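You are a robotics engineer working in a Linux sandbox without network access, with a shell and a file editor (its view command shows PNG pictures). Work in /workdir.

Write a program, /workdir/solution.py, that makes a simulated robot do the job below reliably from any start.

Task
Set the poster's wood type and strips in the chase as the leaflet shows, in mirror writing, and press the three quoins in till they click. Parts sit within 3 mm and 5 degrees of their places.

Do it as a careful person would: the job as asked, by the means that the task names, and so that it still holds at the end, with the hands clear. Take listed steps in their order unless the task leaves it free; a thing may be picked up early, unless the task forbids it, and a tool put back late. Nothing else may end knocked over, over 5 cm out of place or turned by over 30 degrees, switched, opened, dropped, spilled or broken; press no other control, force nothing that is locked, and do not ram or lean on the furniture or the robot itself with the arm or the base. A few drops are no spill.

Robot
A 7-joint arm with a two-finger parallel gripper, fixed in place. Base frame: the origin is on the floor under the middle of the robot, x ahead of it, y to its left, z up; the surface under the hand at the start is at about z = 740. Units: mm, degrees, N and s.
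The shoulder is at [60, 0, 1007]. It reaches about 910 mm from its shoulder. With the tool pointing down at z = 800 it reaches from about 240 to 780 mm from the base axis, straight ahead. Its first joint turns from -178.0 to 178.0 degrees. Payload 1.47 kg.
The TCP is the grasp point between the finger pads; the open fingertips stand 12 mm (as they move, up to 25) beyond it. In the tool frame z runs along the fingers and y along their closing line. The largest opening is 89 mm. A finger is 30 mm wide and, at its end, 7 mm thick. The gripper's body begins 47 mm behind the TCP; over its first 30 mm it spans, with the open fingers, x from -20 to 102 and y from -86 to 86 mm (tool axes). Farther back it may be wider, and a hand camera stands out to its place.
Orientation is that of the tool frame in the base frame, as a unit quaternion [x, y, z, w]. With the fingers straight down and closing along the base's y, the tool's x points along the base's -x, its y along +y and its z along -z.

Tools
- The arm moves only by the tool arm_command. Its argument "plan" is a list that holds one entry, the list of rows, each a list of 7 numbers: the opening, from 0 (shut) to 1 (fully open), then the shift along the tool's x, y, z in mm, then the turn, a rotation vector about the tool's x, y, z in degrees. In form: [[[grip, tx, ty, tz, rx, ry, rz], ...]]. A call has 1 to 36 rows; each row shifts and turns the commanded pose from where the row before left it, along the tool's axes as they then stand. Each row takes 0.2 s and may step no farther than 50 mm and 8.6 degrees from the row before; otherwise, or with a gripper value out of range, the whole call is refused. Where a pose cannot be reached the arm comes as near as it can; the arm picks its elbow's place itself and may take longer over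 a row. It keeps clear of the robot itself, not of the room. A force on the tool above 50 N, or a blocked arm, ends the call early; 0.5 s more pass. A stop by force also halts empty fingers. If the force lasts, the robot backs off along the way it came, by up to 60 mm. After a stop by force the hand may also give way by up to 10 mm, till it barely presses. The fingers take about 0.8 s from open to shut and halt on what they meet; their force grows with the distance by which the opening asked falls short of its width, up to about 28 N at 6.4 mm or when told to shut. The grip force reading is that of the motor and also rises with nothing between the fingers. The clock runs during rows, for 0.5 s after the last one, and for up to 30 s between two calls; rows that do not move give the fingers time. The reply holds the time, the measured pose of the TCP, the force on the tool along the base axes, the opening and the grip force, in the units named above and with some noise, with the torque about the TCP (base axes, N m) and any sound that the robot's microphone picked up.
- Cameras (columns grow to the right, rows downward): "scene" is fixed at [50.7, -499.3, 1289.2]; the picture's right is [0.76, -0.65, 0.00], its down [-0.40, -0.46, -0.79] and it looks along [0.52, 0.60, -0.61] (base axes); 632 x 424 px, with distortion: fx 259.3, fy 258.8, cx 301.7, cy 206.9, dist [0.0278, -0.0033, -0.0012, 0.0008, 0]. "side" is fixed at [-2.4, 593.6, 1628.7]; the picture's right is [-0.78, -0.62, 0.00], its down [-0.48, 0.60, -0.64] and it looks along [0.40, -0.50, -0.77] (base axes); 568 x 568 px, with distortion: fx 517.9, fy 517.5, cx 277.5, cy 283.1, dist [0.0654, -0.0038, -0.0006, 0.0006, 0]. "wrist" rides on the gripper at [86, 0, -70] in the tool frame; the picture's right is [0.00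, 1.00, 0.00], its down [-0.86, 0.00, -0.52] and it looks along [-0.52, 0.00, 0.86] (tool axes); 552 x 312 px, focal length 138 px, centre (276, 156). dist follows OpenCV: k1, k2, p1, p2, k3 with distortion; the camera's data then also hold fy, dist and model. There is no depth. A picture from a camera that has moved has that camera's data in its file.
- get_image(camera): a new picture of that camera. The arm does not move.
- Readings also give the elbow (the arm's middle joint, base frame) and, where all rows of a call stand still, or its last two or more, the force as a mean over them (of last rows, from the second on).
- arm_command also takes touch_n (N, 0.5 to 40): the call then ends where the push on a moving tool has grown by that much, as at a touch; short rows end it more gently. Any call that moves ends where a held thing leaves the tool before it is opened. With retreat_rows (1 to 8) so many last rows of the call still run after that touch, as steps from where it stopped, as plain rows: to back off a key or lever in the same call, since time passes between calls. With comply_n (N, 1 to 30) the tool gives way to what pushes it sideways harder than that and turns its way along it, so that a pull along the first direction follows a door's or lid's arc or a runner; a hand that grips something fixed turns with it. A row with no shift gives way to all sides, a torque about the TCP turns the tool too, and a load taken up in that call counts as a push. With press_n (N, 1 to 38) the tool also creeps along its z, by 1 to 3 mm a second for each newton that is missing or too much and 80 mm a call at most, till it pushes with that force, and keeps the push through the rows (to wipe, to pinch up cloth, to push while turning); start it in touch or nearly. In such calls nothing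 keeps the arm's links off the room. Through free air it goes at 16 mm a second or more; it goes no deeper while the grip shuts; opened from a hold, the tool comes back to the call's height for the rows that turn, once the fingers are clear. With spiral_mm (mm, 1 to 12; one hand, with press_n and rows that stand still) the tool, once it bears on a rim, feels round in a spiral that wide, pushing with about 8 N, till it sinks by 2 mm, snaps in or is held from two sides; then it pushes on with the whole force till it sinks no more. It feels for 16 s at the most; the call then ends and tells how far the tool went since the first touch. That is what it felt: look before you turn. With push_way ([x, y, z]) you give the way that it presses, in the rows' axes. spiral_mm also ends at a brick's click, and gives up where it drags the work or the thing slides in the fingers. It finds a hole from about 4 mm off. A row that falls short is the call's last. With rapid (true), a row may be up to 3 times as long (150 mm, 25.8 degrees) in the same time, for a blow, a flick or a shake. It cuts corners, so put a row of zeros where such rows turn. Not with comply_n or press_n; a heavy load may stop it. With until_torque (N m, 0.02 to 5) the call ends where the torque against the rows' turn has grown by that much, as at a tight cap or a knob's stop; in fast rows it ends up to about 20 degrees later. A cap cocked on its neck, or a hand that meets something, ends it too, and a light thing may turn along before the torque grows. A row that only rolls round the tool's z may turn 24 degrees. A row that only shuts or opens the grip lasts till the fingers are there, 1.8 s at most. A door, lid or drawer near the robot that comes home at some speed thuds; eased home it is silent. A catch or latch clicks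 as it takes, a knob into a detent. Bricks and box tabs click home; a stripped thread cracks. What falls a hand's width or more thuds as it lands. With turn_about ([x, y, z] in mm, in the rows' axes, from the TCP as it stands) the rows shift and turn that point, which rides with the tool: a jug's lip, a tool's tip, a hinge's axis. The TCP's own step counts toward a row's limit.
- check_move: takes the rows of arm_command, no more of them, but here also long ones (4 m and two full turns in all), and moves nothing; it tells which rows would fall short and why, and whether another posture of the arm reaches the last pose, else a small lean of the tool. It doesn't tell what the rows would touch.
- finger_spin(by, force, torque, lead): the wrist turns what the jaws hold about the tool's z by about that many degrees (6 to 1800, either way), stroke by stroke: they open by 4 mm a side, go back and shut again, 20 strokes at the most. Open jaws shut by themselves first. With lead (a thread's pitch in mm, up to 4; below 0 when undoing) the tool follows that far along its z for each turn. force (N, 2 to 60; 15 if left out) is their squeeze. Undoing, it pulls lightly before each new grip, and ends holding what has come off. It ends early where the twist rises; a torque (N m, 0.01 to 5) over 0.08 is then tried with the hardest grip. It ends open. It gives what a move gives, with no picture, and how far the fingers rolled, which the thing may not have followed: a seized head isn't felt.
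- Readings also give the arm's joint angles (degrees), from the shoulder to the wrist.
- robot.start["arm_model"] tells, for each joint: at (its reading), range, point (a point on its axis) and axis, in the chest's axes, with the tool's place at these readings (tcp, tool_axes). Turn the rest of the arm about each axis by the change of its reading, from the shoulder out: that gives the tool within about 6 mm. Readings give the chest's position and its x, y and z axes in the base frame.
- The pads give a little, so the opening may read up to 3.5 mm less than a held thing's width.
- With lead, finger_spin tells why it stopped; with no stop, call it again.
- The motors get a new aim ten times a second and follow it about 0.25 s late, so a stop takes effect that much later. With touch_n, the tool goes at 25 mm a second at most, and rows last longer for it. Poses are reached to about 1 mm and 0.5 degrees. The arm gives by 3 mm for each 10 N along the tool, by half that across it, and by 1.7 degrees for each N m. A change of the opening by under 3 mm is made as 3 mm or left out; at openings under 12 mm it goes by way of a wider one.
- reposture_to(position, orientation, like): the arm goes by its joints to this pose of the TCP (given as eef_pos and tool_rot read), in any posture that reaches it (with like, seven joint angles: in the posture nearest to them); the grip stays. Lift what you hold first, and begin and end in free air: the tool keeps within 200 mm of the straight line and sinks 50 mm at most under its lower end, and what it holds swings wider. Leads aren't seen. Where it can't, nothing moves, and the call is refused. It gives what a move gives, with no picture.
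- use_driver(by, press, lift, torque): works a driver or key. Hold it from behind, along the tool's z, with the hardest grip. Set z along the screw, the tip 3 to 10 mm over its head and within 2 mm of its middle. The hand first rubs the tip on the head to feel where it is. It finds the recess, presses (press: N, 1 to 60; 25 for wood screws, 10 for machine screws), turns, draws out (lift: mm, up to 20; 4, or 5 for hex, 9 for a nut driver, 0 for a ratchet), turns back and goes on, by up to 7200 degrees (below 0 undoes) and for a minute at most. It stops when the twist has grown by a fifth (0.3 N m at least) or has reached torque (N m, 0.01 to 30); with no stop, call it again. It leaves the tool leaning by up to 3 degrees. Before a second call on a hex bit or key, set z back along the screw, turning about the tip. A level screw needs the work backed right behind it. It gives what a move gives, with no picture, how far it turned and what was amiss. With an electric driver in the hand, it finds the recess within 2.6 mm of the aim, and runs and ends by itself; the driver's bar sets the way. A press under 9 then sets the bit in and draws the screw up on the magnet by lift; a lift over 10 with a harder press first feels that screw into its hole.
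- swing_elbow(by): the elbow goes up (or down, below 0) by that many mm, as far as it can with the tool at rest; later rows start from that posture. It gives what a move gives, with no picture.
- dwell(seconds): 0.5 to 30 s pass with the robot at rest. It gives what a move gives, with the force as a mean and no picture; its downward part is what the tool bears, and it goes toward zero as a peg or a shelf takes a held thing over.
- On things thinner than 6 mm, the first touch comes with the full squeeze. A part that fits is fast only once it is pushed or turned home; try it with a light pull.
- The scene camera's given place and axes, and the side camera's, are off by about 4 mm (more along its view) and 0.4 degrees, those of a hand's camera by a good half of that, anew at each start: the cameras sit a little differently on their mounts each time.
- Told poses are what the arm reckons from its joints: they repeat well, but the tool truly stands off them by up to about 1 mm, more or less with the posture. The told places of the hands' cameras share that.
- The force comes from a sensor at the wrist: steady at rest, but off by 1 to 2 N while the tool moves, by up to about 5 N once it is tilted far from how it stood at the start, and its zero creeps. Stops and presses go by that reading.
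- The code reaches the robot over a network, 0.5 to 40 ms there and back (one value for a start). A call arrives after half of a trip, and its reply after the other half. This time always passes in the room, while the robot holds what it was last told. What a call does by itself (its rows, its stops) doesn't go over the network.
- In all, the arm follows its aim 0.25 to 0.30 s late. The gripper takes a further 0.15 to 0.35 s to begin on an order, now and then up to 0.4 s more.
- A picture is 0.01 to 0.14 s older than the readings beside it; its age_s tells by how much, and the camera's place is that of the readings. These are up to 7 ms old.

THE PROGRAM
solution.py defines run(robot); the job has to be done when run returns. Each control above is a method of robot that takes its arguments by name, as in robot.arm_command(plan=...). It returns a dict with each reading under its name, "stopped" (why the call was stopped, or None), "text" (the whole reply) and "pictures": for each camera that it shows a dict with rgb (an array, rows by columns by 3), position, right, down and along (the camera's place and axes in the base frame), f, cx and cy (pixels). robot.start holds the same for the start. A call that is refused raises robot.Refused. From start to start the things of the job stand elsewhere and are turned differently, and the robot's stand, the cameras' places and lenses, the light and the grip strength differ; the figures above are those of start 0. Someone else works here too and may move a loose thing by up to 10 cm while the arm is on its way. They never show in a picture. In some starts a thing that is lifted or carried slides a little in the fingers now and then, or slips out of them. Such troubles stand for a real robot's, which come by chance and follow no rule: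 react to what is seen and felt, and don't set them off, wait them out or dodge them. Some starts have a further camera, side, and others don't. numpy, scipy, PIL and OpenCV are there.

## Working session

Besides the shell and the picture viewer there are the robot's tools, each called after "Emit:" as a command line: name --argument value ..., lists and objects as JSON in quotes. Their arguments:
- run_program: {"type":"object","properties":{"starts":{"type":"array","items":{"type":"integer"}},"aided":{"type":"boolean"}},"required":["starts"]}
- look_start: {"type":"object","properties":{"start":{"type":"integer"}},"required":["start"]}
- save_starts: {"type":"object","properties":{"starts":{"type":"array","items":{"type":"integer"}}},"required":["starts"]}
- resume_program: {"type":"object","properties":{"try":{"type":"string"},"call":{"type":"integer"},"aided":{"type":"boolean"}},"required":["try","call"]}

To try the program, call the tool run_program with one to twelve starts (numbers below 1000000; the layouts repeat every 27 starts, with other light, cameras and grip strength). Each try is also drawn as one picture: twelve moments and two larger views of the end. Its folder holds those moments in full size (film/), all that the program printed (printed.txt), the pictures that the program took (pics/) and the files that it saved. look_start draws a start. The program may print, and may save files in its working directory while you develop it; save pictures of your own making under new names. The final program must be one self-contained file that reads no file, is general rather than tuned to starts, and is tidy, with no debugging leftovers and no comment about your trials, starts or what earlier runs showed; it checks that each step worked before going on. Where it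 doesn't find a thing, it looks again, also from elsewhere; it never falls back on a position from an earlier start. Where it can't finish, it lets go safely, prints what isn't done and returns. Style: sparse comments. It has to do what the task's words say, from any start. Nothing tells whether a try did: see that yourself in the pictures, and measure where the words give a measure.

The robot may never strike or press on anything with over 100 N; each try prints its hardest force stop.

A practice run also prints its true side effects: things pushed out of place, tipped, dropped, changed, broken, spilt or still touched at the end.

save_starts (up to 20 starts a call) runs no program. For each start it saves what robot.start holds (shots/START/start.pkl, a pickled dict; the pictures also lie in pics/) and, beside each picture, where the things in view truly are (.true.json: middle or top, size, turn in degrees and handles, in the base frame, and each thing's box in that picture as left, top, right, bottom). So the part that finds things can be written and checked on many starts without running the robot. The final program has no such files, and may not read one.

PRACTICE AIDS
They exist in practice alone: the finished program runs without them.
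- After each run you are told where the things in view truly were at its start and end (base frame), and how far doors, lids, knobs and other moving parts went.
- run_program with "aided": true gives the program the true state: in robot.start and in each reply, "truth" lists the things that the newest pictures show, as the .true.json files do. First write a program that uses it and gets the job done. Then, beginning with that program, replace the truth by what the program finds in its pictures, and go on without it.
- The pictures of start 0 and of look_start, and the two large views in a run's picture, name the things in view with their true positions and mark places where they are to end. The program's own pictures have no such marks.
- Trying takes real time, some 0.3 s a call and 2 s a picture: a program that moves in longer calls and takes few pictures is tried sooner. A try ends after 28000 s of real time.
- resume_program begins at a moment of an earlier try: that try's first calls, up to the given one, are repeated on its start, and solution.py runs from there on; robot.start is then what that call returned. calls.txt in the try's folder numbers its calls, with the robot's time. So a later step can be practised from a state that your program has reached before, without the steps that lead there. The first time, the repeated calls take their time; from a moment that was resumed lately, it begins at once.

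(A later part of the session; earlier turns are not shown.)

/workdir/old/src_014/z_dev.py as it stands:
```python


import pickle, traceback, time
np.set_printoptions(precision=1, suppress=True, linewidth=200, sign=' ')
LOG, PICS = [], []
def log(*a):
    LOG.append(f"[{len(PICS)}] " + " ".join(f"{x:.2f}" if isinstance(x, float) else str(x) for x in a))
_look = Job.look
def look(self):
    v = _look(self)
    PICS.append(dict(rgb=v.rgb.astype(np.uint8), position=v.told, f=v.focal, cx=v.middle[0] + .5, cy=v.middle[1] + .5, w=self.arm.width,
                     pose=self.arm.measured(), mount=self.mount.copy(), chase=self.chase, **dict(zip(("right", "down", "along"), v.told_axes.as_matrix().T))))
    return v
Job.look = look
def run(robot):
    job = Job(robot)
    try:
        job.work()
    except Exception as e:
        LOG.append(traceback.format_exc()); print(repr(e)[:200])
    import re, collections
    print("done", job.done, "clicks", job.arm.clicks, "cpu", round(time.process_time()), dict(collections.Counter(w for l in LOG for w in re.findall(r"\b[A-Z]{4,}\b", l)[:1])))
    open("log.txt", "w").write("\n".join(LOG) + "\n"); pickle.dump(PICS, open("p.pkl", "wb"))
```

```bash
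cd /workdir && cat src/f_bench.py src/z_dev.py
```

```text
class Trouble(Exception):
    """The job cannot go on."""


class Lost(Exception):
    """A part is not where it was expected, or has left the fingers."""

    def __init__(self, part):
        self.part = part


class Bench:
    """Moves over the table and keeps track of what lies on it."""

    def __init__(self, robot):
        self.robot, self.arm = robot, Arm(robot)
        self.mount, self.camera_offsets = np.zeros(6), []
        self.table = 740.0
        self.chase = self.leaflet = self.area = None
        self.slots, self.done = forme(), 0
        self.loose, self.mirages, self.views = [], [], []
        self.held = None

    def move(self, *goals, **options):
        arrived = self.arm.move(*goals, **options)
        if self.held and not self.held.grip.holds(self.arm.width):
            log("  SLIP", self.arm.width, self.arm.pose)
            self.held.part.place[:3] = *self.arm.pose[:2], self.table + 4
            raise Lost(self.held.part)
        return arrived

    def is_free(self, pose, opening=OPEN, margin=8):
        if not in_reach(pose):
            return False
        points = np.vstack([hand_points(opening), *([self.held.corners] if self.held else [])])
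        return self.leaflet is None or leaflet_gap(self.leaflet, tool_points(pose, points)) > margin

    def handiest(self, poses):
        return min(poses, key=lambda pose: (not self.is_free(pose), abs(pose[3] - self.arm.pose[3])))

    def route(self, goal):
        """Stops on a way to the goal that leads above the parts and round the leaflet."""
        start, end = (raised(pose, max(pose[2], self.table + TRAVEL)) for pose in (self.arm.pose, goal))
        opening = self.arm.width if self.held else self.arm.opening
        away = np.r_[-unit(0 if self.leaflet is None else self.leaflet[3]), 0, 0, 0, 0]
        routes = [[start, start + first * away, end + last * away, end] for first, last in sorted(
            ((a, b) for a in range(0, 301, 50) for b in range(0, 301, 50)), key=sum)]

        def blocked(route):
            return sum(not self.is_free(a + (b - a) * t, opening) for a, b in zip(route, route[1:])
                       for t in np.linspace(0, 1, int(np.linalg.norm(b - a) / 20) + 2))

        route = next((route for route in routes if not blocked(route)), None) or min(routes, key=blocked)
        stops = [self.arm.pose, *route, goal]
        return [b for a, b in zip(stops, stops[1:]) if (a != b).any()] + [goal]

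    def straighten(self):
        """Bring the arm back into its plain posture, well away from everything."""
        angle = azimuth(self.arm.pose)
        self.move(*self.route(make_pose([*(SHOULDER[:2] + 450 * unit(angle)), self.table + 190], angle)))
        self.arm.untwist()

    def travel(self, goal):
        for _ in range(3):
            if self.move(*self.route(goal)):
                return
            log("  HALTED", self.arm.reading["stopped"], self.arm.pose, goal)
            self.move(raised(self.arm.pose, self.arm.pose[2] + 30), step=10)
            self.straighten()
        raise Trouble("the arm was stopped on its way")

    def look_from(self, pose):
        if not self.held:
            self.arm.opening = OPEN
            if self.arm.twist > 55:
                self.straighten()
        self.travel(pose)
        if not self.held and self.arm.width < OPEN - 3:
            self.arm.set_opening(OPEN)
        picture = self.robot.get_image(camera="wrist")["pictures"]["wrist"]
        # The camera's told place and the tool's differ by a steady offset; go by the tool's.
        self.camera_offsets.append(picture["position"] - tool_points(self.arm.measured(), CAMERA))
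        return View(picture, picture["position"] - np.mean(self.camera_offsets, 0), self.arm.width, self.mount)

    def overlook(self, point, pitch, height=255):
        """A view from above a point, or from nearer by where the hand cannot get there."""
        angle = azimuth(point)
        poses = (camera_pose([*(point[:2] - back * unit(angle)), self.table + height], angle, pitch)
                 for back in range(0, 201, 40))
        pose = next(filter(self.is_free, poses), None)
        return None if pose is None else self.look_from(pose)

    def over_chase(self, x, y, z, heading):
        return make_pose(to_world(self.chase, [x, y, z]), self.chase[3] + heading)

    def in_chase(self, place):
        return self.chase is not None and np.all(np.abs(to_local(self.chase, place[:3])[:2]) < (-LEFT, HEAD))

    def confirm_chase(self, guess):
        """Look for the chase from above a guess. Returns the view if it is there."""
        view = self.overlook(guess[:2] - 50 * unit(azimuth(guess)), 22, 270)
        place = None if view is None else spot_chase(view, self.table)[1]
        if place is not None:
            place, _, share = fit([view], CHASE_EDGES, place, (7, 5, 3, 2), free=(0, 1, 2, 3))
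            if share > 0.4:
                self.chase = np.array([*place[:2], self.table + CHASE_HEIGHT, place[3]])
                return view
        return None

    def find_chase(self):
        high = []
        for angles, radius in (((5, 45), 360), ((25, -30, 80), 420)):
            for angle in angles:
                point = [*(SHOULDER[:2] + radius * unit(angle)), self.table + 390]
                high.append(self.look_from(camera_pose(point, angle, 26)))
            for score, place in sorted((spot_chase(view, self.table) for view in high), key=lambda s: -s[0])[:2]:
                if place is not None:
                    self.find_leaflet(high, place)
                    view = self.confirm_chase(place)
                    if view:
                        return high, view
        raise Trouble("the chase was not found")

    def find_leaflet(self, views, chase):
        self.leaflet = max((spot_leaflet(view, chase) for view in views), key=lambda s: s[0])[1]
        if self.leaflet is None:
            raise Trouble("the leaflet was not found")

    def feel_floor(self):
        arm, heights = self.arm, []
        arm.opening = 0
        for x in (-25, 25):
            above = make_pose(to_world(self.chase, [x, 10, finger_length(0) - CHASE_DEPTH + 6]), azimuth(self.chase))
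            if heights:
                arm.move(raised(arm.pose, above[2]), above)
            else:
                self.travel(above)
            if arm.move(raised(above, above[2] - 12), step=0.5, touch_n=2.5):
                raise Trouble("the chase's floor was not felt")
            heights.append(arm.pose[2] - finger_length(0))
        arm.move(raised(arm.pose, arm.pose[2] + 30))
        self.chase[2] = np.mean(heights) + CHASE_DEPTH
        self.table = self.chase[2] - CHASE_HEIGHT

    def calibrate(self):
        """Find the chase and the leaflet, and how the camera really sits on the hand."""
        for _ in range(2):
            high, overview = self.find_chase()
            self.feel_floor()
            views = [overview]
            for turn, side, height in ((0, 55, 85), (-130, 0, 110), (0, -55, 120), (130, 0, 90)):
                point = self.chase[:2] + side * unit(self.leaflet[3] + 90)
                pose = make_pose([*point, self.chase[2] + height], azimuth(point) + turn)
                if self.is_free(pose):
                    views.append(self.look_from(pose))
            chase, mount, _ = fit(views[:1], CHASE_EDGES, self.chase, (4, 3), mount=self.mount)
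            chase, mount, share = fit(views, CHASE_EDGES, chase, (7, 5, 4, 3, 2, 2), mount=mount)
            log("chase", chase, mount, share, "offset", np.mean(self.camera_offsets, 0))
            if share > 0.5:
                self.chase, self.mount = chase, mount
                for view in high:
                    view.set_mount(mount)
                self.find_leaflet(high, chase)
                return
        raise Trouble("the chase's edges were not clear enough to go by")

    def look_at_chase(self, choose_pose):
        """A close view, in which the chase is measured anew."""
        for least in (0.45, 0.3, 0.25):
            view = self.look_from(choose_pose())
            place, _, share = fit([view], CHASE_EDGES, self.chase, (4, 3, 2))
            if share > least:
                self.chase = place
                return view
            log("  RECHASE", share)
            self.confirm_chase(self.chase)
        raise Trouble("the chase is no longer in sight")

    def set_parts(self):
        return [Part(slot.kind, compose(self.chase, slot.place)) for slot in self.slots[:self.done]]

    def obstacles(self, part):
        return [other for other in self.loose + self.set_parts() + walls(self.chase) if other is not part]

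    def wanted(self):
        return [slot.kind for slot in self.slots[self.done:]]

    def note_parts(self, view, centre, radius, kinds, floor):
        """Add what a view shows to the loose parts, and keep the best sightings of each kind."""
        in_place = self.set_parts()
        found = [part for kind in dict.fromkeys(kinds) for part in scan(view, kind, centre, radius, floor)
                 if leaflet_gap(self.leaflet, part.place[:3] + [0, 0, kind.top]) > 14
                 and not any(part.overlaps(other) for other in in_place)
                 and not any(part.overlaps(other) for other in self.mirages if other.kind is kind)]
        self.loose = distinct(self.loose + found, self.wanted())

    def survey(self, thorough=False):
        """Look over the table for the parts that are still wanted."""
        spots = [(700, 24, 24), (540, 34, 20), (430, 42, 0), (420, 0, 0), (430, -42, 0), (540, -34, 20), (700, -28, 24)]
        if thorough:
            spots = [(660, -44, 24), (640, -20, 24), (480, -58, 10), (480, -26, 10), (380, -24, 0), (460, 0, 10),
                     (380, 24, 0), (480, 26, 10), (480, 58, 10), (640, 16, 24), (660, 40, 24)]
        if azimuth(self.arm.pose) * spots[0][1] < azimuth(self.chase) * spots[0][1]:
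            spots.reverse()
        self.views = []
        for radius, turn, pitch in spots:
            way = unit(azimuth(self.chase) + turn)
            view = self.overlook(SHOULDER[:2] + radius * way, pitch)
            if view:
                self.views.append(view)
                self.note_parts(view, view.position[:2] + (4 * pitch - 45) * way, 240, self.wanted(), self.table + 4)
        log_survey(self)

    def count(self, kind):
        return sum(part.kind is kind for part in self.loose)

    def search(self, part):
        """Look afresh round the place where a part was last, and then on top of the forme."""
        self.loose = [other for other in self.loose if other is not part]
        centre, known, views = part.place[:2], self.count(part.kind), []
        for inward in (50, -40, 140):
            view = self.count(part.kind) == known and self.overlook(centre - inward * unit(azimuth(centre)), 22, 235)
            if view:
                views.append(view)
                self.note_parts(view, centre, 170, self.wanted(), self.table + 4)
        if self.count(part.kind) == known:
            for view in views:
                self.note_parts(view, self.chase[:2], 130, [part.kind], self.chase[2] + 5)
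        for other in self.loose:
            if other.kind is part.kind and other.overlaps(part):
                other.bumps = part.bumps
        log("  SEARCH", len(views), [(o.place, round(o.score, 2)) for o in self.loose if o.kind is part.kind])

    def floor_under(self, views, kind, place):
        """The chase's floor, a wooden tray's or the grey table, going by the colour round the part."""
        if self.in_chase(place):
            return self.chase[2] - CHASE_DEPTH
        ring = to_world(place, Outline(rectangle(*(kind.size[:2] + 16)), 0, None).points[None])
        colours = np.vstack([rgb[seen] for rgb, seen in (view.ortho(ring) for view in views)])
        on_grey = np.sum(colours[:, 2] > 0.65 * colours[:, 0]) > 0.3 * len(colours)
        return self.table + (0 if on_grey else 4)

    def measure(self, views, part):
        """The part's place by its edges in two views, and the share of them that agree."""
        place, _, share = fit(views, part.kind.outlines, part.place, (4, 3, 2), free=(0, 1, 2, 3))
        floor = self.floor_under(views, part.kind, place)
        log("  z", part.kind.name, round(place[2] - floor, 1), round(floor - self.table), round(share, 2)) if abs(place[2] - floor) > 2 else None
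        if place[2] - floor < 4.5:
            place, _, share = fit(views, part.kind.outlines, [*place[:2], floor, place[3]], (3, 2))
        return place, share

    def close_views(self, part, pose):
        """Two views of a part, if possible with the hand turned as for a pose."""
        back, angle = 22 if part.kind.size[0] > 100 else 62, azimuth(part.place)
        poses = [] if pose is None else [pose + [*(-aside * unit(pose[3])), up, 0, 0, 0] for aside, up in (
            (0, 58), (back, 36), (back / 2, 36), (50, 70), (-25, 90), (80, 90), (0, 95))]
        poses += [camera_pose(part.place[:3] + [*(-away * unit(angle + turn)), 175], angle, 35)
                  for away in (40, 80, 120) for turn in (-40, 40)]
        poses = sorted(filter(self.is_free, poses), key=lambda p: not would_see(p, part.corners(part.kind.top, 7)))
        return [self.look_from(pose) for pose in poses[:2]]

    def recognise(self, views, kind, near):
        """A part of this kind by a place, if both its looks and its edges agree."""
        sightings = [seen for view in views for seen in scan(view, kind, near[:2], 16, near[2])]
        if not sightings:
            return None
        seen = max(sightings, key=lambda p: p.score)
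        place, share = self.measure(views, seen)
        log("  seen", kind.name, place, round(seen.score, 2), round(share, 2), place - near)
        return Part(kind, place, seen.score + 0.1) if share > 0.7 else None

    def inspect(self, part, pose):
        """Make sure what a part is, and measure it and its nearest neighbours."""
        views = self.close_views(part, pose)
        near = distinct(filter(None, (self.recognise(views, kind, part.place) for kind in dict.fromkeys(self.wanted()))))
        near = [seen for seen in near if not any(seen.overlaps(other) for other in self.set_parts())]
        if not near:
            self.mirages.append(Part(part.kind, part.place))
            raise Lost(part)
        seen = max(near, key=lambda p: (p.kind is part.kind, p.overlaps(part)))
        log("  RIVAL", seen.kind.name) if seen.kind is not part.kind else None
        seen.place[3] = part.place[3] + wrap(seen.place[3] - part.place[3], seen.kind.period)
        part.kind, part.place, part.score = seen.kind, seen.place, seen.score
        self.loose = [other for other in self.loose if other is part or not other.overlaps(part)]
        for other in self.loose:
            if other is not part and other.gap_to(part.body()).min() < 26:
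                place, share = self.measure(views, other)
                if share > 0.6 and np.linalg.norm(place[:3] - other.place[:3]) < 8:
                    other.place = place


import pickle, traceback, time, re, collections
np.set_printoptions(precision=1, suppress=True, linewidth=200, sign=' ')
LOG, PICS, JOBS, CALLS, TRUTH = [], [], [], [0], [None]
def log(*a):
    LOG.append(f"[{len(PICS)}|{CALLS[0]}] " + " ".join(f"{x:.2f}" if isinstance(x, float) else str(x) for x in a))
def log_reading(arm):
    r = arm.reading
    if r.get("heard"): log("  heard" if r["heard"] == "snap" else "  NOISE", r["heard"])
    if r["stopped"] and "as much as was asked" not in r["stopped"]: log("  STOP", r["stopped"], r["gripper_width"])
def log_survey(self):
    missing = [k.name for k in self.wanted()]
    for p in self.loose: missing.remove(p.kind.name)
    log("survey" if self.area is None and len(self.views) < 8 else "SURVEY", len(self.views), "missing", missing, *(f"{p.kind.name}:{p.score:.2f}" for p in self.loose if p.score < 0.8))
def log_hand(self):
    grip, pose, view = self.held.grip, self.arm.measured(), self.last_view
    top = tool_points(pose, [-grip.shift, 0, finger_length(grip.width) - grip.depth])
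    expected = np.array([*top[:2], top[2] - grip.kind.size[2], pose[3] - grip.turn])
    place, _, share = fit([view], grip.kind.outlines, expected, (4, 3, 2))
    PICS[-1].update(held=grip.kind.name, expected=expected)
    log("  hand", to_local([*expected[:3], pose[3]], place[:3])[:2], round(place[3] - expected[3], 1), round(share, 2), self.arm.width)
_look, _init = Bench.look_from, Bench.__init__
def look_from(self, pose):
    v = self.last_view = _look(self, pose)
    PICS.append(dict(rgb=v.rgb.astype(np.uint8), position=v.told, f=v.focal, cx=v.middle[0] + .5, cy=v.middle[1] + .5, w=self.arm.width, truth=TRUTH[0],
                     pose=self.arm.measured(), joints=self.arm.reading["joint angles"], mount=self.mount.copy(), chase=self.chase, **dict(zip(("right", "down", "along"), v.told_axes.as_matrix().T))))
    return v
Bench.look_from = look_from
def init(self, robot):
    _init(self, robot); JOBS.append(self)
Bench.__init__ = init
class Spy:
    def __init__(self, robot): self.r, self.start, self.Refused = robot, robot.start, robot.Refused
    def __getattr__(self, name):
        def call(**kw):
            out = getattr(self.r, name)(**kw); CALLS[0] += 1
            if name == "get_image": TRUTH[0] = out.get("truth")
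            return out
        return call
def judge(job):
    T = TRUTH[0]
    if not T: return
    ch = [t for t in T if "chase" in t["name"]][0]; c = np.array([*ch["centre"][:2], 761, ch["yaw"]], float); c[3] += wrap(job.chase[3] - c[3]); rows = []
    for s in job.slots[:job.done]:
        key = {"hare": "hare cut", "long strip": "long furn", "dark strip": "dark furn"}.get(s.kind.name, f"letter {s.kind.name.lower()} ")
        c2 = [(np.r_[to_local(c, t["centre"])[:2] - s.place[:2], wrap(t["yaw"] - c[3] - s.place[3], s.kind.period), t["tilt"], t["foot_top_z"][0] - 745]) for t in T if key in t["name"]]
        if c2: rows.append(min(c2, key=lambda o: np.hypot(*o[:2]))); log("truth", s.kind.name, rows[-1])
    if rows: print(len(rows), "u v yaw tilt z min", np.min(rows, 0), "max", np.max(rows, 0))
_run = run
def run(robot):
    try:
        _run(Spy(robot))
        judge(JOBS[0])
    except Exception as e:
        LOG.append(traceback.format_exc()); print("CRASH", repr(e)[:200])
    job = JOBS[0]
    print("done", job.done, "clicks", job.arm.clicks, "cpu", round(time.process_time()), dict(collections.Counter(w for l in LOG for w in re.findall(r"\b[A-Z]{4,}\b", l)[:1])))
    open("log.txt", "w").write("\n".join(LOG) + "\n"); pickle.dump(PICS, open("p.pkl", "wb"))
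```

```bash
cd /workdir && cat src/b_view.py src/c_parts.py; cat sub.py lib.py ev.sh sh_.py
```

```text
MOUNT_WEIGHTS = np.array([1.0, 1.0, 0.4, 12, 12, 12])


def unobstructed(aside, below, opening):
    """Whether a pixel, counted from the picture's middle, shows the room and not the hand."""
    fingers = (below > 7) & (aside > 0.55 * opening - 6) & (aside < 0.72 * opening + 16 + 0.75 * below)
    return ~fingers & (below < 88) & (below > -154) & (aside < 273)


def would_see(pose, points):
    x, y, z = (attitude(pose).inv().apply(points - pose[:3]) - CAMERA).T
    scale = 145 / (0.86 * z - 0.52 * x)
    return unobstructed(np.abs(y) * scale, (-0.86 * x - 0.52 * z) * scale, OPEN).all()


class View:
    """A wrist picture. The mount is the camera's offset from its told place (mm, degrees)."""

    def __init__(self, picture, position, opening, mount):
        self.rgb = picture["rgb"].astype(np.float32)
        self.told = position
        self.told_axes = Rotation.from_matrix(np.transpose([picture[k] for k in ("right", "down", "along")]))
        self.focal = picture["f"]
        self.middle = np.array([picture["cx"], picture["cy"]]) - 0.5
        self.set_mount(mount)
        rows, columns = np.indices(self.rgb.shape[:2])
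        self.clear = unobstructed(np.abs(columns - self.middle[0]), rows - self.middle[1], opening)
        self.channels = {}

    def set_mount(self, mount):
        self.position = self.told + self.told_axes.apply(mount[:3])
        self.axes = (self.told_axes * Rotation.from_rotvec(mount[3:], degrees=True)).as_matrix()

    def project(self, points):
        local = (points - self.position) @ self.axes
        return self.focal * local[..., :2] / np.maximum(local[..., 2:], 1.0) + self.middle

    def sees(self, points):
        pixels = self.project(points)
        return map_coordinates(self.clear, [pixels[..., 1], pixels[..., 0]], order=0)

    def channel(self, weights):
        if weights not in self.channels:
            self.channels[weights] = gaussian_filter(self.rgb @ np.float32(weights), 0.5)
        return self.channels[weights]

    def ortho(self, points):
        """The picture's colours at a grid of points, and where they are valid."""
        pixels = self.project(points).astype(np.float32)
        return cv2.remap(self.rgb, pixels, None, cv2.INTER_LINEAR), self.sees(points)

    def warp(self, weights, place, count, cell):
        """One channel on a level square grid of 2 * count + 1 cells around a place."""
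        steps = np.array([[*unit(place[3]), 0], [*unit(place[3] + 90), 0]]) * cell
        plane = np.vstack([steps, place[:3] - self.position - count * steps.sum(0)]) @ self.axes
        lens = np.array([[self.focal, 0, self.middle[0]], [0, self.focal, self.middle[1]], [0, 0, 1]])
        return cv2.warpPerspective(self.channel(weights), lens @ plane.T, (2 * count + 1,) * 2,
                                   flags=cv2.INTER_LINEAR | cv2.WARP_INVERSE_MAP, borderMode=cv2.BORDER_REPLICATE)


def to_world(place, points):
    """Points of a thing at place (x, y, z, yaw) in the base frame."""
    return Rotation.from_euler("z", place[3], degrees=True).apply(np.reshape(points, (-1, 3))).reshape(
        np.shape(points)) + place[:3]


def compose(frame, place):
    return np.array([*to_world(frame, place[:3]), frame[3] + place[3]])


def to_local(place, points):
    return to_world([0, 0, 0, -place[3]], np.asarray(points) - place[:3])


def grid(place, half_x, half_y, cell):
    xs, ys = (np.arange(-round(half / cell), round(half / cell) + 1) * cell for half in (half_x, half_y))
    return to_world(place, np.dstack([*np.meshgrid(xs, ys), np.zeros((len(ys), len(xs)))]))


def rectangle(length, width, x=0.0, y=0.0):
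    return np.array([[-1, -1], [1, -1], [1, 1], [-1, 1]]) * [length / 2, width / 2] + [x, y]


class Outline:
    """Sample points along a counter-clockwise polygon whose inside is brighter in the given channel.

    Where the camera looks at its side wall, the edge seen lies `wall` lower (None: not used).
    """

    def __init__(self, polygon, z, weights, wall=0.0, spacing=2.0, margin=1.0):
        points, normals = [], []
        for a, b in zip(polygon, np.roll(polygon, -1, 0)):
            length = np.linalg.norm(b - a)
            along, inner = (b - a) / length, max(length - 2 * margin, 0)
            count = max(int(inner / spacing) + 1, 8 if inner > 1 and len(polygon) == 4 else 1)
            for t in (np.arange(count) + 0.5) / count - 0.5:
                points.append([*((a + b) / 2 + along * t * inner), z])
                normals.append([along[1], -along[0], 0])
        self.points, self.normals = np.array(points), np.array(normals)
        self.weights, self.wall = weights, wall

    def facing(self, *directions):
        """Keep only the edges that look in the given directions."""
        keep = (self.normals[:, :2] @ np.transpose(directions)).max(1) > 0.9
        self.points, self.normals = self.points[keep], self.normals[keep]
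        return self

    def search(self, view, place, reach):
        """Model points, the pixels where their edges show, the edges' normals, and how many were in sight."""
        points, normals = self.points.copy(), self.normals
        eye = to_local(place, view.position) - points
        facing = (eye * normals).sum(1) / eye[:, 2]
        points[facing > 0, 2] -= self.wall or 0
        world = to_world(place, points)
        keep = view.sees(world) & ((self.wall is not None) | (facing < 0.04))
        points, normals, world = points[keep], normals[keep], world[keep]
        pixels = view.project(world)
        along = view.project(to_world(place, points + 0.1 * np.cross([0, 0, 1], normals))) - pixels
        across = along[:, ::-1] * [-1, 1] / np.linalg.norm(along, axis=1)[:, None]
        offsets = np.arange(-reach - 0.5, reach + 0.51, 0.5)
        line = pixels[:, None] + offsets[:, None] * across[:, None]
        image = view.channel(self.weights)
        inside, outside = (map_coordinates(image, np.moveaxis(line + s * across[:, None], 2, 0)[::-1],
                                           order=1, mode="nearest") for s in (-0.6, 0.6))
        drop = inside - outside
        best = 1 + drop[:, 1:-1].argmax(1)
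        before, peak, after = (drop[np.arange(len(best)), best + k] for k in (-1, 0, 1))
        shift = offsets[best] + 0.25 * (before - after) / np.minimum(before - 2 * peak + after, -1e-6)
        good = (peak > 4) & (peak >= before) & (peak >= after)
        return points[good], (pixels + shift[:, None] * across)[good], across[good], len(points)


def fit(views, outlines, place, reaches, free=(0, 1, 3), mount=None):
    """Fit a thing's place, and the mount if given, to edges. Returns both and the share of edges that agree."""
    place, free = np.array(place, float), list(free)
    x = np.r_[place[free], [] if mount is None else mount]

    def apply(x):
        place[free] = x[:len(free)]
        for view in views if mount is not None else ():
            view.set_mount(x[len(free):])

    def misses(x):
        apply(x)
        gaps = [((view.project(to_world(place, points)) - pixels) * across).sum(1)
                for view, points, pixels, across in found]
        return np.concatenate(gaps)

    def cost(x):
        gaps = misses(x)
        prior = [] if mount is None else x[len(free):] * MOUNT_WEIGHTS
        return np.r_[gaps / (1 + (gaps / 0.4) ** 2) ** 0.25, 0.1 * (x - begin), prior]

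    for reach in reaches:
        apply(x)
        found, expected, begin = [], 0, x
        for view in views:
            *edges, counts = zip(*(outline.search(view, place, reach) for outline in outlines))
            found.append((view, *map(np.concatenate, edges)))
            expected += sum(counts)
        x = least_squares(cost, x, max_nfev=12).x
    agreeing = np.sum(np.abs(misses(x)) < 0.7)
    return place, x[len(free):], agreeing / max(expected, 12)


CELL = 1.5
STROKE = 6.2
INK, RED, GREEN, DARK = (0, -1, 0.6), (0.5, -1, 0.5), (-0.5, 1, -0.5), (-0.33, -0.33, -0.33)
YELLOW, PALE, BROWN, QUOIN, WARM = (0.2, 0.8, -1), (0, 1, 0), (1.3, -2, 0.1), (-1, 0.7, 0.3), (1, 0, -1)


def oval(x, y, long, short, angle=0, begin=0, end=360):
    rim = unit(np.linspace(begin, end, 25)).T * [long, short]
    return rim @ np.array([unit(angle), unit(angle + 90)]) + [x, y]


def bar(x0, y0, x1, y1):
    ends, side = np.array([[x0, y0], [x1, y1]]), unit(bearing([x1 - x0, y1 - y0]) + 90) * STROKE / 2
    return np.vstack([ends + side, ends[::-1] - side])


def bow(x, y, radius, begin, end):
    radii = np.broadcast_to(radius, 2)
    return np.vstack([oval(x, y, *(radii + STROKE / 2), 0, begin, end), oval(x, y, *(radii - STROKE / 2), 0, end, begin)])


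def doubled(*pieces):
    return [*pieces, *(-piece for piece in pieces)]


# The faces as they lie in the chase: mirrored, with +y towards the head.
FACES = {
    "O": doubled(bow(0, 5.5, 11.4, 0, 180), bar(11.4, -5.6, 11.4, 5.6)),
    "P": [bar(9.4, -20, 9.4, 20), bar(-0.4, 16.9, 9, 16.9), bar(-0.4, -1.3, 9, -1.3), bow(-0.3, 7.8, 9.1, 90, 270)],
    "E": [bar(7.9, -20, 7.9, 20), bar(-11, 16.9, 8, 16.9), bar(-8, 0, 8, 0), bar(-11, -16.9, 8, -16.9)],
    "N": doubled(bar(10.9, -20, 10.9, 20), np.array([[6.9, 20], [14, 20], [3.55, 0], [-3.55, 0]])),
    "S": doubled(bow(0, 8.5, (9.4, 8.4), -77, 150), bar(-0.1, 0, 2.4, 0.4)),
    "T": [bar(-12, 16.9, 12, 16.9), bar(0, -20, 0, 17)],
    "U": [bar(-10.4, -6.6, -10.4, 20), bar(10.4, -6.6, 10.4, 20), bow(0, -6.5, 10.4, 180, 360)],
    "D": [bar(10.4, -20, 10.4, 20), bar(0, 16.9, 10, 16.9), bar(0, -16.9, 10, -16.9), bar(-10.4, -6.5, -10.4, 6.5),
          bow(0.1, 6.4, 10.5, 90, 180), bow(0.1, -6.4, 10.5, 180, 270)],
    "I": [bar(0, -20, 0, 20)],
    "hare": [oval(-2.8, -9.1, 13, 9.4), oval(-17.1, -11, 3, 3), oval(11, 1, 6, 4.8, -20), oval(6.4, -5, 3.4, 13),
             oval(2.2, 11.2, 8, 2.3, 115), oval(8.2, 11.6, 7.3, 2.1, 88), oval(6.2, -17.3, 8, 1.8)],
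}


def paint(polygons, half_x, half_y, cell):
    """Share of each cell of a grid that the polygons cover."""
    nx, ny = round(half_x / cell), round(half_y / cell)
    canvas = np.zeros((4 * (2 * ny + 1), 4 * (2 * nx + 1)), np.uint8)
    for polygon in polygons:
        corners = (polygon / cell + [nx, ny]) * 4 + 1.5
        cv2.fillPoly(canvas, [np.int32(np.round(corners * 16))], 255, shift=4)
    return cv2.resize(canvas, (2 * nx + 1, 2 * ny + 1), interpolation=cv2.INTER_AREA) / np.float32(255)


def contours(polygons):
    found, _ = cv2.findContours(np.uint8(paint(polygons, 25, 25, 0.1) > 0.5), cv2.RETR_LIST, cv2.CHAIN_APPROX_NONE)
    return [cv2.approxPolyDP(c, 1.5, True)[::-1, 0] * 0.1 - 25 for c in found if len(c) > 60]


class Kind:
    """A sort of part. Its frame lies in the middle of its foot; it is gripped across y."""

    def __init__(self, name, size, top, weights, tint, leeway, face=None, period=180):
        self.name, self.size, self.top, self.weights, self.period = name, np.array(size, float), top, weights, period
        self.tint, self.leeway = tint, leeway
        self.is_type = name in FACES
        self.face = FACES[name] if self.is_type else [rectangle(*(face or size[:2]))]
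        if self.is_type:
            self.outlines = [Outline(c, top, weights, 1.5, 1.5, 0.7) for c in contours(self.face)]
        else:
            self.outlines = [Outline(self.face[0], top, weights, 1.0 if face else None, 2.0, 1.5)]
        half = self.size[:2] / 2 + (-0.5 if self.is_type else 5)
        self.template = gaussian_filter(paint(self.face, *half, CELL), 0.6)
        spots = grid([0, 0, top, 0], *half, CELL)
        self.inside, self.outside = (spots[where][::max(where.sum() // 30, 1)] for where in
                                     (self.template > 0.93 * self.template.max(), self.template < 0.1))
        self.turn_step = min(9, 360 / size[0])

    def doubt(self, view, places):
        """For each place: how far the colours there (green and blue over red) are from the part's."""
        colours = []
        for spots in (self.inside, self.outside):
            flat = (spots[:, 0] + 1j * spots[:, 1]) * np.exp(1j * np.radians(places[:, 3:]))
            rgb, seen = view.ortho(np.dstack([flat.real, flat.imag, flat.real * 0 + self.top]) + places[:, None, :3])
            colours.append(np.median(rgb, 1) + 1)
        inner, outer = colours
        doubt = 1.0 * ((seen.mean(1) < 0.9) | ((inner - outer) @ self.weights < (18 if self.is_type else 6)))
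        if self.is_type and self.name != "hare":
            doubt += np.maximum((inner[:, 0] - inner[:, 2]) / np.maximum(outer[:, 0] - outer[:, 2], 1) - 0.45, 0)
            inner = outer
        return doubt + 2 * np.maximum(np.abs(inner[:, 1:] / inner[:, :1] - self.tint) - self.leeway, 0).sum(1)


def letter(name, width, period=360):
    return Kind(name, (width, 42, 21), 23, INK, (0.76, 0.4), (0.08, 0.12), period=period)


KINDS = {kind.name: kind for kind in [
    letter("N", 31, 180), letter("E", 25), letter("P", 28), letter("O", 32, 180), letter("I", 14, 180),
    letter("D", 30), letter("U", 30), letter("T", 27), letter("S", 28, 180),
    Kind("hare", (46, 42, 21), 23, INK, (0.28, 0.22), (0.12, 0.14), period=360),
    Kind("long strip", (162, 17, 16), 16, YELLOW, (0.7, 0.17), (0.06, 0.06)),
    Kind("dark strip", (137, 17, 16), 16, BROWN, (0.56, 0.26), (0.06, 0.09)),
    Kind("reglet", (162, 8, 16), 16, PALE, (0.87, 0.48), (0.08, 0.12)),
    Kind("rule", (162, 10, 21), 23, RED, (0.37, 0.14), (0.16, 0.15), face=(162, 4.5)),
    Kind("short quoin", (44, 19.5, 21), 21, QUOIN, (2.1, 1.5), (0.8, 0.6)),
    Kind("long quoin", (58, 19.5, 21), 21, QUOIN, (2.1, 1.5), (0.8, 0.6)),
]}


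class Part:
    def __init__(self, kind, place, score=0.0):
        self.kind, self.place, self.score = kind, np.array(place, float), score
        self.bumps = 0

    def gap_to(self, points):
        """Level distance from the part's body to points; negative inside."""
        beyond = np.abs(to_local(self.place, points)[..., :2]) - self.kind.size[:2] / 2
        return np.linalg.norm(np.maximum(beyond, 0), axis=-1) + np.minimum(beyond.max(-1), 0)

    def body(self, cell=3.0):
        return grid(self.place, *np.maximum(self.kind.size[:2] / 2 - 2, 0), cell).reshape(-1, 3)

    def corners(self, z=0.0, margin=0.0):
        return to_world(self.place, np.c_[rectangle(*(self.kind.size[:2] + 2 * margin)), np.full(4, z)])

    def overlaps(self, other):
        if np.linalg.norm(self.place[:2] - other.place[:2]) > 170 or abs(self.place[2] - other.place[2]) > 13:
            return False
        return max(np.mean(self.gap_to(other.body()) < 0), np.mean(other.gap_to(self.body()) < 0)) > 0.35


def distinct(parts, wanted=None):
    """The best of each group of sightings that claim the same spot, and no more of a kind than are wanted."""
    kept = []
    for part in sorted(parts, key=lambda p: (0.25 if p.kind.name == "I" else 0) - p.score):
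        room = wanted is None or sum(other.kind is part.kind for other in kept) < wanted.count(part.kind)
        if room and not any(part.overlaps(other) for other in kept):
            kept.append(part)
    return kept


def scan(view, kind, centre, radius, floor):
    """Sightings of a kind of part within a radius of a point."""
    count = int((radius + kind.size[0] / 2 + 25) / CELL)
    hits = []
    for yaw in np.arange(0, kind.period, kind.turn_step):
        image = view.warp(kind.weights, np.array([*centre, floor + kind.top, yaw]), count, CELL)
        score = cv2.matchTemplate(image, kind.template, cv2.TM_CCOEFF_NORMED)
        rows, columns = np.nonzero((score > 0.5) & (score == cv2.dilate(score, np.ones((9, 9)))))
        local = (np.c_[columns, rows] - np.array(score.shape[::-1]) // 2) * CELL
        points = to_world([*centre, floor, yaw], np.c_[local, rows * 0])
        hits.append(np.c_[points, rows * 0 + yaw, score[rows, columns]][np.linalg.norm(local, axis=1) < radius])
    hits = np.vstack(hits)
    hits = hits[np.argsort(-hits[:, 4])[:4000]]
    if len(hits):
        hits[:, 4] -= kind.doubt(view, hits[:, :4])
    hits = hits[hits[:, 4] > (0.7 if kind.is_type else 0.55)]
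    slant = np.linalg.norm(hits[:, :2] - view.position[:2], axis=1) / (view.position[2] - floor)
    hits[:, 4] -= 0.08 * slant ** 2
    return distinct([Part(kind, hit[:4], hit[4]) for hit in hits[np.argsort(-hits[:, 4])[:40]]])
def sub(f,a,b):
    f='/workdir/src/'+f; s=open(f).read(); assert s.count(a)==1,(f,a,s.count(a)); open(f,'w').write(s.replace(a,b))
def between(f,a,z,b):
    f='/workdir/src/'+f; s=open(f).read(); assert s.count(a)==1,(f,a,s.count(a)); i=s.index(a); j=s.index(z,i+1) if z else len(s); open(f,'w').write(s[:i]+b+s[j:])
import pickle,glob,sys,time
from PIL import Image
for _f in sorted(glob.glob('/workdir/src/[a-h]_*.py')): exec(compile(open(_f).read(),_f,'exec'))
np.set_printoptions(precision=2,suppress=True,linewidth=200)
def save(ims,name='v/a.png',cols=1):
    ims=[np.clip(i,0,255).astype(np.uint8) for i in ims]; ims=[np.dstack([i]*3) if i.ndim==2 else i for i in ims]
    h=max(i.shape[0] for i in ims); w=max(i.shape[1] for i in ims); W=np.zeros((h*(-(-len(ims)//cols)),w*cols,3),np.uint8)
    for k,i in enumerate(ims): W[h*(k//cols):h*(k//cols)+i.shape[0],w*(k%cols):w*(k%cols)+i.shape[1]]=i
    Image.fromarray(W).save(name)
def tname(t):
    n=t['name']
    if 'hare' in n: return 'hare'
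    if 'letter' in n: return n.split()[2].upper()
    if 'furniture' in n: return n.split()[0]+' strip'
    return 'chase' if 'chase' in n else n
def mkview(p,mount=None): return View(p,np.array(p['position']),p['w'],p['mount'] if mount is None else np.array(mount,float))
def draw(v,polys,k=3,col=(0,255,255),im=None):
    im=cv2.resize(v.rgb,None,fx=k,fy=k,interpolation=cv2.INTER_CUBIC) if im is None else im
    for p in polys: cv2.polylines(im,[np.int32(((v.project(p)+.5)*k-.5)*16)],True,col,1,cv2.LINE_AA,4)
    return im
def box3(place,l,w,z,x=0,y=0): return to_world(place,np.c_[rectangle(l,w,x,y),np.full(4,z)])
# usage: ev.sh run pattern before after
grep -E -B${3:-0} -A${4:-0} "$2" runs/$1/log.txt | cut -c1-190 | sed 's/  */ /g'
from lib import *
ims=[]; C={}
for a in sys.argv[2:]:
    r,idx=a.split(':'); P=C.setdefault(r,pickle.load(open(f'runs/{r}/p.pkl','rb')))
    ims+=[P[int(i)]['rgb'][:250]*1.15 for i in idx.split(',')]
save(ims,cols=int(sys.argv[1]))
```

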